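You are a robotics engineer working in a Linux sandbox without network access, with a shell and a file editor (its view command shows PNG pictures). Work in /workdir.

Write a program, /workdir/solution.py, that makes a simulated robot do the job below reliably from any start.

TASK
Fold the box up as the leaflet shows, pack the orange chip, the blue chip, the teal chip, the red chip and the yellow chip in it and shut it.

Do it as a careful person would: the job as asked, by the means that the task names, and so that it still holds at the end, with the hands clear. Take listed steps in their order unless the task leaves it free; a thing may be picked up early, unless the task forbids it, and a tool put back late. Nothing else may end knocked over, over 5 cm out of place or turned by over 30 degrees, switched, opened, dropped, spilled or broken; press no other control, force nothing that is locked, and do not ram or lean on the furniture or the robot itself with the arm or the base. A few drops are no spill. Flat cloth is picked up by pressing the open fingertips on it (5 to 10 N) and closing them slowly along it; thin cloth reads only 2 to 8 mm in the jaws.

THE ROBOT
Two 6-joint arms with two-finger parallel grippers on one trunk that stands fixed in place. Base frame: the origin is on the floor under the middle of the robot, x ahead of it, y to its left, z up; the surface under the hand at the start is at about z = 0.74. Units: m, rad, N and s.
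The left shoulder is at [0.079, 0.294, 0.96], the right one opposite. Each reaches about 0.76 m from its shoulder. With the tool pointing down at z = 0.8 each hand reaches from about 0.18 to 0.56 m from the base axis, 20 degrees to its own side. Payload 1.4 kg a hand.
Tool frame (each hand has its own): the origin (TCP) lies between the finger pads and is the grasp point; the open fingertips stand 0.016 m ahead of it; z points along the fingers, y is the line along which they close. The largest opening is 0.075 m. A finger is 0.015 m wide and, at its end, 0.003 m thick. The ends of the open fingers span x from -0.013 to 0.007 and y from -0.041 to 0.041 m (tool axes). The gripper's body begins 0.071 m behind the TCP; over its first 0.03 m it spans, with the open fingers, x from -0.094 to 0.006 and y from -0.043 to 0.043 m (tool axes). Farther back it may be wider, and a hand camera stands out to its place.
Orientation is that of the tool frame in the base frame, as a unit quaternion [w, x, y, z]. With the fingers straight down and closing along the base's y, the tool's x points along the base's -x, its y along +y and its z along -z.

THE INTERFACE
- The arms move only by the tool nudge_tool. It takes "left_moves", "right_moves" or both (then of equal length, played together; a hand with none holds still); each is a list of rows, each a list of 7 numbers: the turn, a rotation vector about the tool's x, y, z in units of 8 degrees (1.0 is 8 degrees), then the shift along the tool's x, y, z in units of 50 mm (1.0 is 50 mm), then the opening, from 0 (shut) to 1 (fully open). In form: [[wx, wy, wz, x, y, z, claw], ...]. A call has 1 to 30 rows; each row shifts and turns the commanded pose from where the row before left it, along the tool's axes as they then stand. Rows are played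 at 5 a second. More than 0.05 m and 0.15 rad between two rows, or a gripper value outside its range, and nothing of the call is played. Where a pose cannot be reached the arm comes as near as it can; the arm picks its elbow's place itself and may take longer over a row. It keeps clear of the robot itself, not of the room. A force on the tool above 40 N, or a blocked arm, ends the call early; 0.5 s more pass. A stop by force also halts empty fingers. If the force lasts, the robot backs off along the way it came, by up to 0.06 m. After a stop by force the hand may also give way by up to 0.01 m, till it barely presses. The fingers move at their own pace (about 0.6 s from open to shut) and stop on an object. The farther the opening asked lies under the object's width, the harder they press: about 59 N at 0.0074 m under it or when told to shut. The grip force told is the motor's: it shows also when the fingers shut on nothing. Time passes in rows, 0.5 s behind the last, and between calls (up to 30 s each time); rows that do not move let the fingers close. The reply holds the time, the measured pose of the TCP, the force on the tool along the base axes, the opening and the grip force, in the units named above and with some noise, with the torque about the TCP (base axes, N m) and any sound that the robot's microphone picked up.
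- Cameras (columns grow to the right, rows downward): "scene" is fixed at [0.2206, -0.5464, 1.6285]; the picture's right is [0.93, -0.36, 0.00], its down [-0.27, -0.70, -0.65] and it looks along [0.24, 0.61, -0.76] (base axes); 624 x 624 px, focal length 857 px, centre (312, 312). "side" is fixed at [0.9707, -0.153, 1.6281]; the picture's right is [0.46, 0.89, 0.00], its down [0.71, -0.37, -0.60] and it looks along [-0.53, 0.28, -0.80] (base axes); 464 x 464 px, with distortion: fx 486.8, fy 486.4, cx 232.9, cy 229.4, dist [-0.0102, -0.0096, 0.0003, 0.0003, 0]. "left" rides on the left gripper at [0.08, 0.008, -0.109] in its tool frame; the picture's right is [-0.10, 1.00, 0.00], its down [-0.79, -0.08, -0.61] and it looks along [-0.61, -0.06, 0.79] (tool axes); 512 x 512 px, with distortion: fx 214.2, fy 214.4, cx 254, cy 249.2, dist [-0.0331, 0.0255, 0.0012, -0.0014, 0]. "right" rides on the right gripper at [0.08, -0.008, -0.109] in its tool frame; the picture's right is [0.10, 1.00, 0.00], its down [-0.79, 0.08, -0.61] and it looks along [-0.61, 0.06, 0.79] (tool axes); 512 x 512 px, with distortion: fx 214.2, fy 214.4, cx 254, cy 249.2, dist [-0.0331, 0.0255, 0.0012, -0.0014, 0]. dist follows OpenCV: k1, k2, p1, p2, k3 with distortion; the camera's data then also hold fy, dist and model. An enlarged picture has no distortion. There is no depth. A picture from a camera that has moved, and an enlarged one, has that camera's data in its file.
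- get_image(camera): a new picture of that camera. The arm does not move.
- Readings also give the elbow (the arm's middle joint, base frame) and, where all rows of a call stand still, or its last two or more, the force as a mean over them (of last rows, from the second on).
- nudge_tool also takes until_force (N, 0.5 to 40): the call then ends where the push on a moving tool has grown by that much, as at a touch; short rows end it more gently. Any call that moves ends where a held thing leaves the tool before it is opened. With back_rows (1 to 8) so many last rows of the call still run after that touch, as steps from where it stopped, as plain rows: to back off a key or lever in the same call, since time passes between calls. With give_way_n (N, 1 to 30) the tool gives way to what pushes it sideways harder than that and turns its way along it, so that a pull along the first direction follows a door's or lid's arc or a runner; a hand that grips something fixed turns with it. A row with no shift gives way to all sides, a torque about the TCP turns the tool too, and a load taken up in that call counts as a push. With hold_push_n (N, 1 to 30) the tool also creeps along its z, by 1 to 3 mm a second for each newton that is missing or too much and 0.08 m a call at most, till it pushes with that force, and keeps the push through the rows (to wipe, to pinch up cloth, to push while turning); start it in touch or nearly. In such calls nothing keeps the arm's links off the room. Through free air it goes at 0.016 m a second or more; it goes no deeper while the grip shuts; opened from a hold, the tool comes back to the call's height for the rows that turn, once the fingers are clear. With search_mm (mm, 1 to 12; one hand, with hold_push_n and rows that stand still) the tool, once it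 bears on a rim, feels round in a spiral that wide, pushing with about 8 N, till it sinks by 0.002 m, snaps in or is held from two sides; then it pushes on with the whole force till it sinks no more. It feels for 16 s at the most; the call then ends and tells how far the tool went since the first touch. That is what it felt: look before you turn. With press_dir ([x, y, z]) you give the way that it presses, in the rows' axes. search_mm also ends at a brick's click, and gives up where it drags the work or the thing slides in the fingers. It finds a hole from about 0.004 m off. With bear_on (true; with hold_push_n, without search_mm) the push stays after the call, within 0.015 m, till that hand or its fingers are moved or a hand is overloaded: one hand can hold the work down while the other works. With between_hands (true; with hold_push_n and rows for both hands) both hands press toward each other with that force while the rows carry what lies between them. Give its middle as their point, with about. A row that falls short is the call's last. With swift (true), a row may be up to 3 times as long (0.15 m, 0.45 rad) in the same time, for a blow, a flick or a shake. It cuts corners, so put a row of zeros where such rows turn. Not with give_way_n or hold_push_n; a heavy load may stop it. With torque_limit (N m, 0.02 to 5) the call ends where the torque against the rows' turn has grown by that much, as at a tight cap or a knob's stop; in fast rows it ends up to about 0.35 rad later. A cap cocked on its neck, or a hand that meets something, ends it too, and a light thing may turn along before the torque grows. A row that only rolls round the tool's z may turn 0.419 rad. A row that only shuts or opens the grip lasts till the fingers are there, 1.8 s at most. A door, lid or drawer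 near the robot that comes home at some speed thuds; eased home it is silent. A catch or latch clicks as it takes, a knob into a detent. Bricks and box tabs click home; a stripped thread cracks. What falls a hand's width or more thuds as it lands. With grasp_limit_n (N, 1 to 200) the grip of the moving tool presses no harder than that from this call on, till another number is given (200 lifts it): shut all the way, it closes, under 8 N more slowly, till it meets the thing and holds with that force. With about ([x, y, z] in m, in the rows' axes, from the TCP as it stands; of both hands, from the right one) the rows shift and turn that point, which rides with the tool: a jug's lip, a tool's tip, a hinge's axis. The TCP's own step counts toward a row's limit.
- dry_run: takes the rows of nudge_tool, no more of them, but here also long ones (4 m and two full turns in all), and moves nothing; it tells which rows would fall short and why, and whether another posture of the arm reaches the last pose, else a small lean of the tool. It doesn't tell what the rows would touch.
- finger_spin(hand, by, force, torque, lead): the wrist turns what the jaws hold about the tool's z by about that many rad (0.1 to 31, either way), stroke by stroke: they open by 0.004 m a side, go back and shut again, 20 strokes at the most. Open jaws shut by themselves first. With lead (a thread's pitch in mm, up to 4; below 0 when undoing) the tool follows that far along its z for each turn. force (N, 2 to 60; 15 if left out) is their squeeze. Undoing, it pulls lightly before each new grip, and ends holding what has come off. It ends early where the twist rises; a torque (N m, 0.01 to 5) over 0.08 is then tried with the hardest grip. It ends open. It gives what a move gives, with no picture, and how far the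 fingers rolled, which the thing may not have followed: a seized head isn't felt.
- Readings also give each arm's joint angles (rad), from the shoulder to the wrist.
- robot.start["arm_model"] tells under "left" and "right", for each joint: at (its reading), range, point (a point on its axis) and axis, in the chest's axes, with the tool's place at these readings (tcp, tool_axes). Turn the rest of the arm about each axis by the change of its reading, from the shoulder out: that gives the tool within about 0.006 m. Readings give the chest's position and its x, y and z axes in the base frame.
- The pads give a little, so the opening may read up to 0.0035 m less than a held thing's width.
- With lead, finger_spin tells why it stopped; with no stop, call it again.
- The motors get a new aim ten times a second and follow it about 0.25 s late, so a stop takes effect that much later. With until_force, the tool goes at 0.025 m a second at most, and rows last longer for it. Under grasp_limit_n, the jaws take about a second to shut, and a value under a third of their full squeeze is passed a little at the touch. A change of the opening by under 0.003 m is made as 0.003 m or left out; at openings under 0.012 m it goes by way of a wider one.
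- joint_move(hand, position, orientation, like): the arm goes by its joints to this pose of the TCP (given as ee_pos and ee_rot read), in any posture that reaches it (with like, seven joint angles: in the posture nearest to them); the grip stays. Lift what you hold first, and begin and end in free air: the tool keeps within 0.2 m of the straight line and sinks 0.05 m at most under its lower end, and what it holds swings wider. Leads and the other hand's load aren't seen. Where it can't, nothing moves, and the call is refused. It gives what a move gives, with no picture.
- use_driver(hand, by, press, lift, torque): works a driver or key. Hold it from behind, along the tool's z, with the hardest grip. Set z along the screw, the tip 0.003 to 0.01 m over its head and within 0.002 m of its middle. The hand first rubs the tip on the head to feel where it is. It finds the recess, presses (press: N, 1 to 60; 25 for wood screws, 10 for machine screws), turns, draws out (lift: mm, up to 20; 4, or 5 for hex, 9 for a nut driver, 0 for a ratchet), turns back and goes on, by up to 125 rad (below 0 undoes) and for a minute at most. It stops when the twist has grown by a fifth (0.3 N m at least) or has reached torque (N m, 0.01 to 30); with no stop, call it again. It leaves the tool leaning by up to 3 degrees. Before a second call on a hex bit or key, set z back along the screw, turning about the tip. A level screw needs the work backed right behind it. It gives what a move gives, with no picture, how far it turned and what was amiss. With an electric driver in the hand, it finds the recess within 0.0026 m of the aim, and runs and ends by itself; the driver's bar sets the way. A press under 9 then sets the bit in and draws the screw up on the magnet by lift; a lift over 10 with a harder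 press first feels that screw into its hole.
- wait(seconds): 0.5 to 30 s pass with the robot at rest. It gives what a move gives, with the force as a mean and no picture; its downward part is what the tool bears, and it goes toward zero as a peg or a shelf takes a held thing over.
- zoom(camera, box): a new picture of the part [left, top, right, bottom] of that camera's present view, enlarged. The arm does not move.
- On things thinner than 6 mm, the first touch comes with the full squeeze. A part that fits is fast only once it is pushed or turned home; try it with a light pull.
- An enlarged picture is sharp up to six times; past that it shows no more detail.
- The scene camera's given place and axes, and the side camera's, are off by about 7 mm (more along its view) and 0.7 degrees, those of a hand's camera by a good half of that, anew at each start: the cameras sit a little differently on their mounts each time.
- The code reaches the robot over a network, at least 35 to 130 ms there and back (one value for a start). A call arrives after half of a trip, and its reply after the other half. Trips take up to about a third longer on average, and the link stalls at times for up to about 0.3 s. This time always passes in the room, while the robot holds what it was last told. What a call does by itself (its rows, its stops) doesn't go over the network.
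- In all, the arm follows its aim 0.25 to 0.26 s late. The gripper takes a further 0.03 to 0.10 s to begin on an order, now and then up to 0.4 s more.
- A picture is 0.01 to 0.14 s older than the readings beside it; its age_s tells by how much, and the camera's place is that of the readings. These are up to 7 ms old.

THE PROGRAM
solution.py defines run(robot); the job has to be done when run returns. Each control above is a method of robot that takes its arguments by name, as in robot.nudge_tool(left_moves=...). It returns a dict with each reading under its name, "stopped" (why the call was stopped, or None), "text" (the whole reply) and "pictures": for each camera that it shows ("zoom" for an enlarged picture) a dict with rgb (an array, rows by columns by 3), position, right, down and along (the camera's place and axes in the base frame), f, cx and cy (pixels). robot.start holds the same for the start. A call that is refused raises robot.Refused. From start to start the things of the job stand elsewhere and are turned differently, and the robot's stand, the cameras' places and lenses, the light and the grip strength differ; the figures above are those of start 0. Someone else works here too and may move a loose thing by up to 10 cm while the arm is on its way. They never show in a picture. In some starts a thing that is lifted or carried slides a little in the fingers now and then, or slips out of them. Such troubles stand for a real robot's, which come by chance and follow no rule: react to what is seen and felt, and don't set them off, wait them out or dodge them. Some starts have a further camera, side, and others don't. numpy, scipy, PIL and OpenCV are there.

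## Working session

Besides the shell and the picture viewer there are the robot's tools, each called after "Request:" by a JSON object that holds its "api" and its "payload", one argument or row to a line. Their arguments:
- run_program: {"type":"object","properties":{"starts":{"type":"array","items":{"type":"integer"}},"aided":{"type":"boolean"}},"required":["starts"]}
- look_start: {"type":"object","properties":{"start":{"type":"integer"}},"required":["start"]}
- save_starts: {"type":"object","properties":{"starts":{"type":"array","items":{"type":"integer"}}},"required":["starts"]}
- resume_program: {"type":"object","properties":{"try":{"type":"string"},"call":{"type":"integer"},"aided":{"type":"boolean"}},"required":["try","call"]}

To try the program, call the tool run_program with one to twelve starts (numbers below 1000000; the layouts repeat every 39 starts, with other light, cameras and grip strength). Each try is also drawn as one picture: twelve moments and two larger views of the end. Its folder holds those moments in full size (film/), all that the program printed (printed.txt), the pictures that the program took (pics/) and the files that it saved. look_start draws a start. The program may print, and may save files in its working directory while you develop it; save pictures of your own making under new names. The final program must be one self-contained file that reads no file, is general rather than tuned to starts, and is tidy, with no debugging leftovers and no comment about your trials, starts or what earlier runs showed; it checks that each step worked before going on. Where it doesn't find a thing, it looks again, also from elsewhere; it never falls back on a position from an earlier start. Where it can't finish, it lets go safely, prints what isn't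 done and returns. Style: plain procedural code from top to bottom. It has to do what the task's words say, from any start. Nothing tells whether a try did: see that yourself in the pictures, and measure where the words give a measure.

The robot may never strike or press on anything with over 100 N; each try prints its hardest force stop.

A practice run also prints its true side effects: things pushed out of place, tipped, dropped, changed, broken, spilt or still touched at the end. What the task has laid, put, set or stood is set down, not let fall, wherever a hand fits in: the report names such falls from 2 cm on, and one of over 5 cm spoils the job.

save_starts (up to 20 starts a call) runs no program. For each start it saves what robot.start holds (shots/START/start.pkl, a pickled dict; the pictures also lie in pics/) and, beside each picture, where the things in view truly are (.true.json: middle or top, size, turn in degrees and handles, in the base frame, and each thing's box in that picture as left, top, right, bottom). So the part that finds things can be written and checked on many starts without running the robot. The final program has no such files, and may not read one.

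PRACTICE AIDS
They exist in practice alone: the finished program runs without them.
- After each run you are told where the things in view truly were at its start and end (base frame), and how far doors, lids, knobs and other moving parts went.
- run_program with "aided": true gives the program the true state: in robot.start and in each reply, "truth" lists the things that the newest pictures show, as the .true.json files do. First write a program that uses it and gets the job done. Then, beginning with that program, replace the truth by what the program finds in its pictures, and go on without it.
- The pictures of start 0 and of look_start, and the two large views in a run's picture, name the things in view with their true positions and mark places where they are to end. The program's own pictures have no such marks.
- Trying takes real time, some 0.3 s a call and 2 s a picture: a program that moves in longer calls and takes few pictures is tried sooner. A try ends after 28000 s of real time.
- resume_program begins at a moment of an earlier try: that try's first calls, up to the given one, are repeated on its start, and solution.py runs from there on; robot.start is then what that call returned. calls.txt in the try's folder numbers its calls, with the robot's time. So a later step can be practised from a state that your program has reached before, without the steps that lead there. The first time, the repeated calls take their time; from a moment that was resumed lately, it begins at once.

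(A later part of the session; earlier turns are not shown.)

View /tmp/m.png

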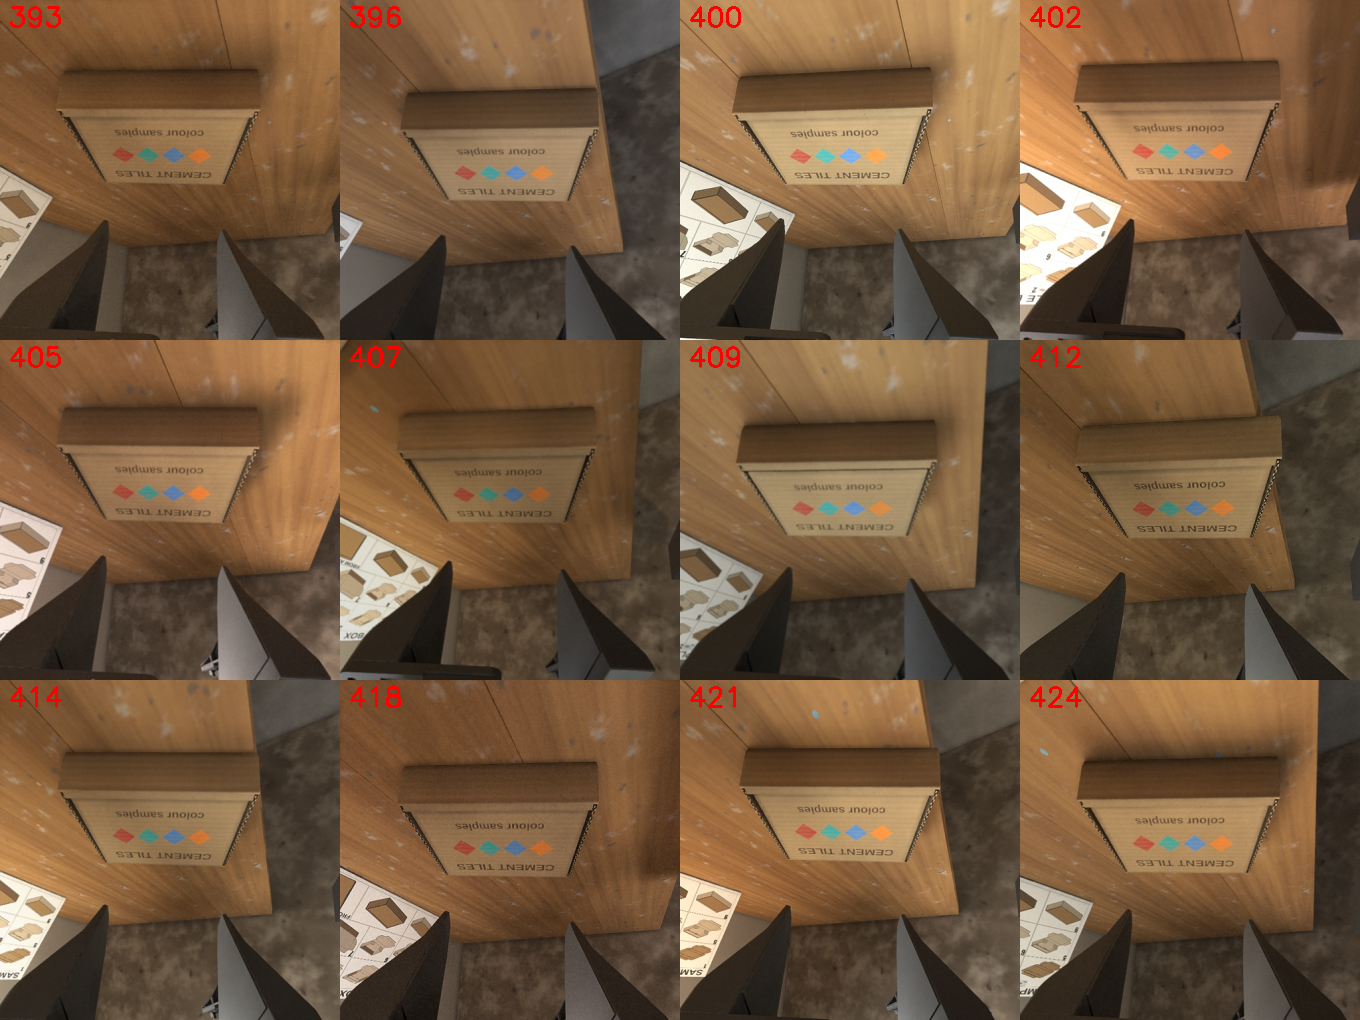

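View /tmp/m2.png

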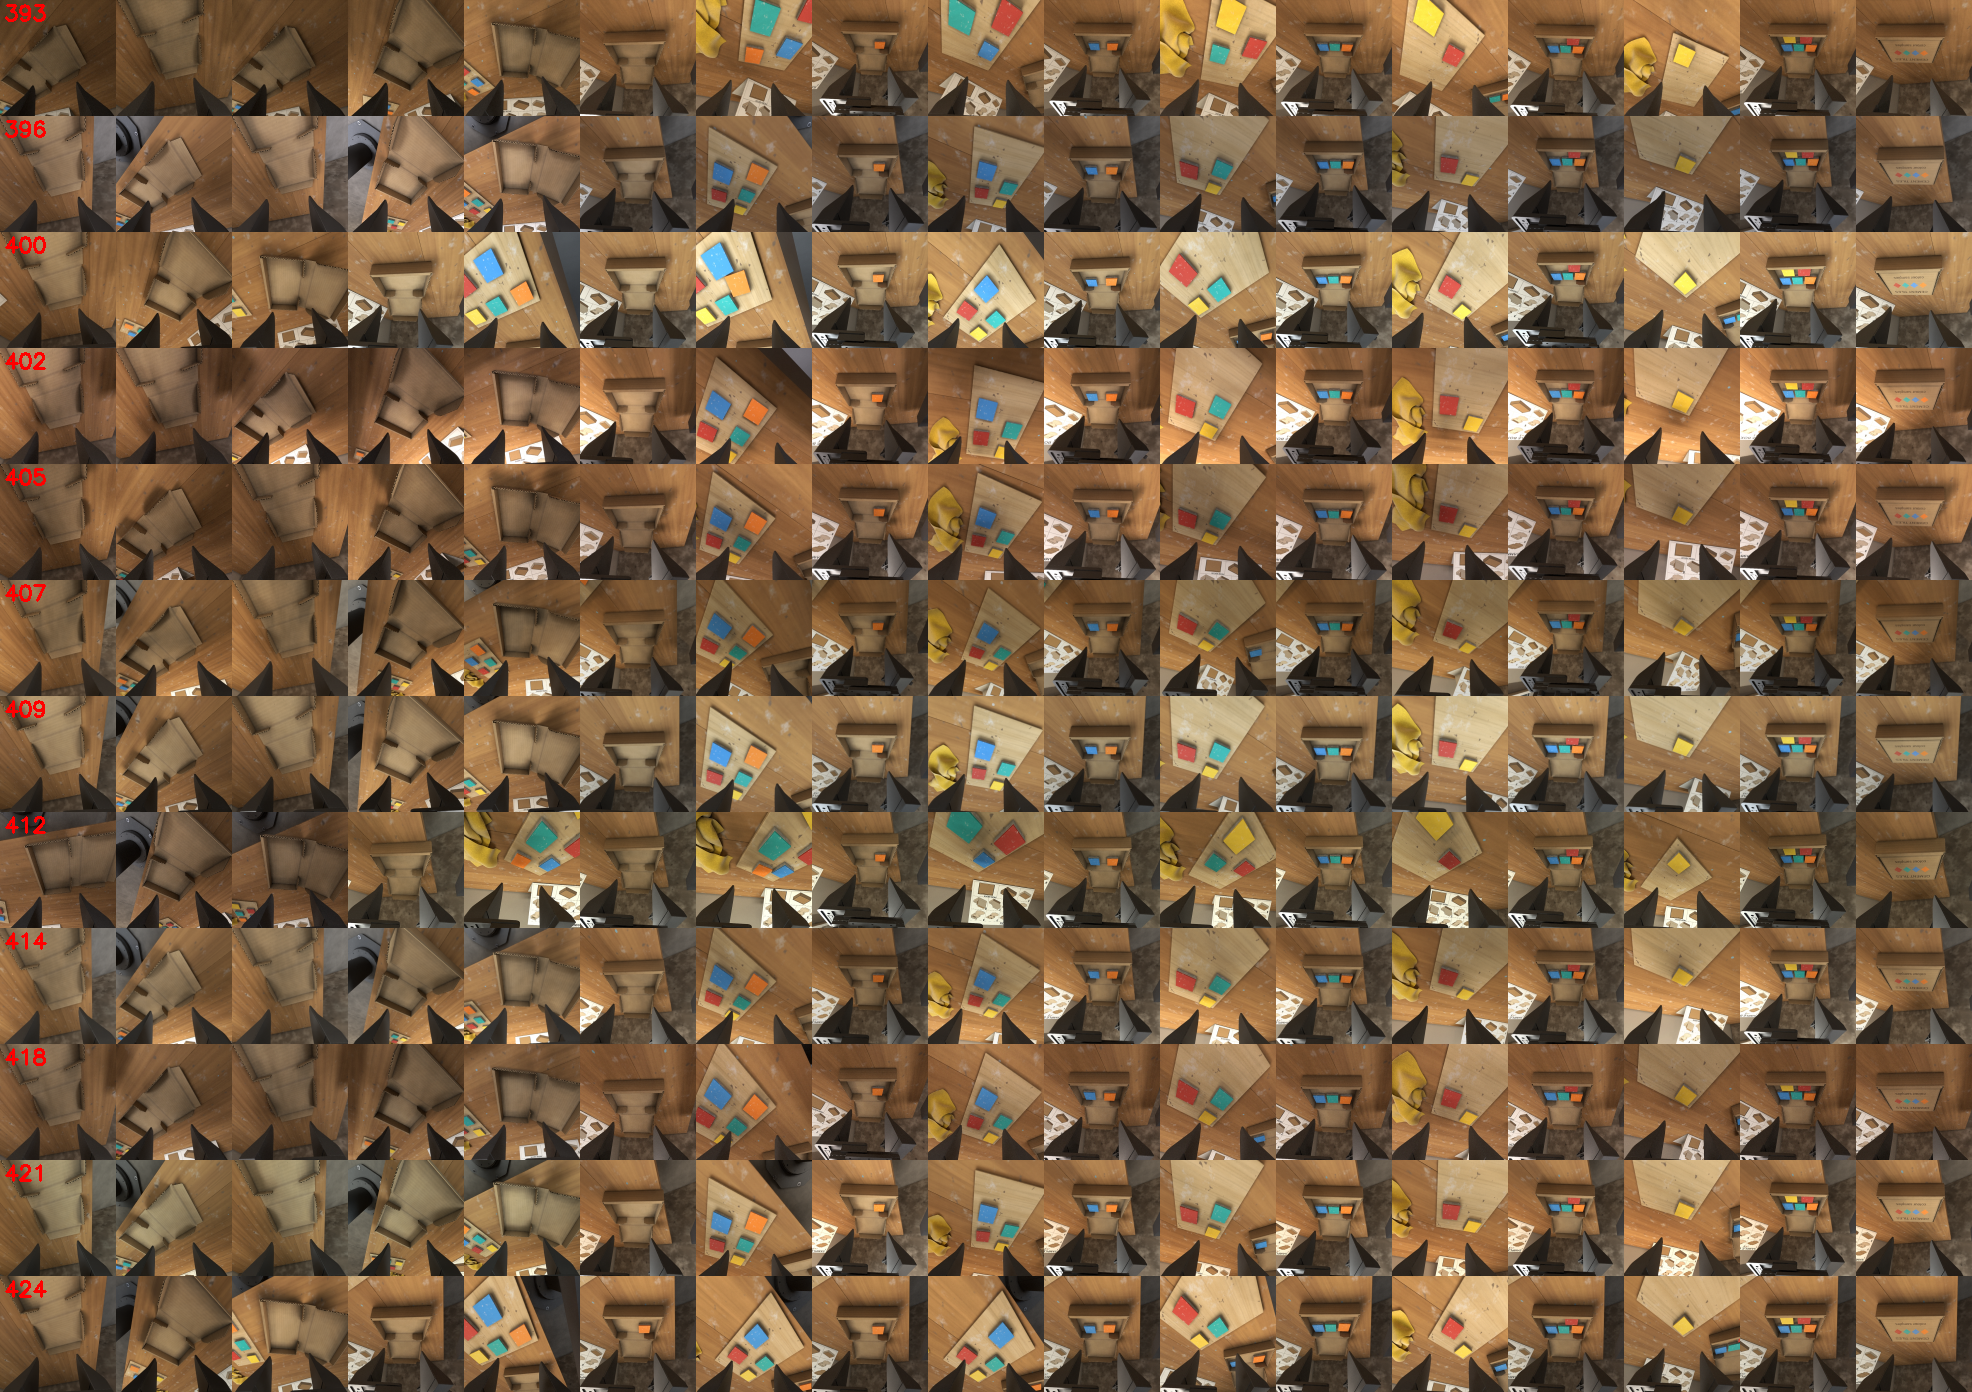

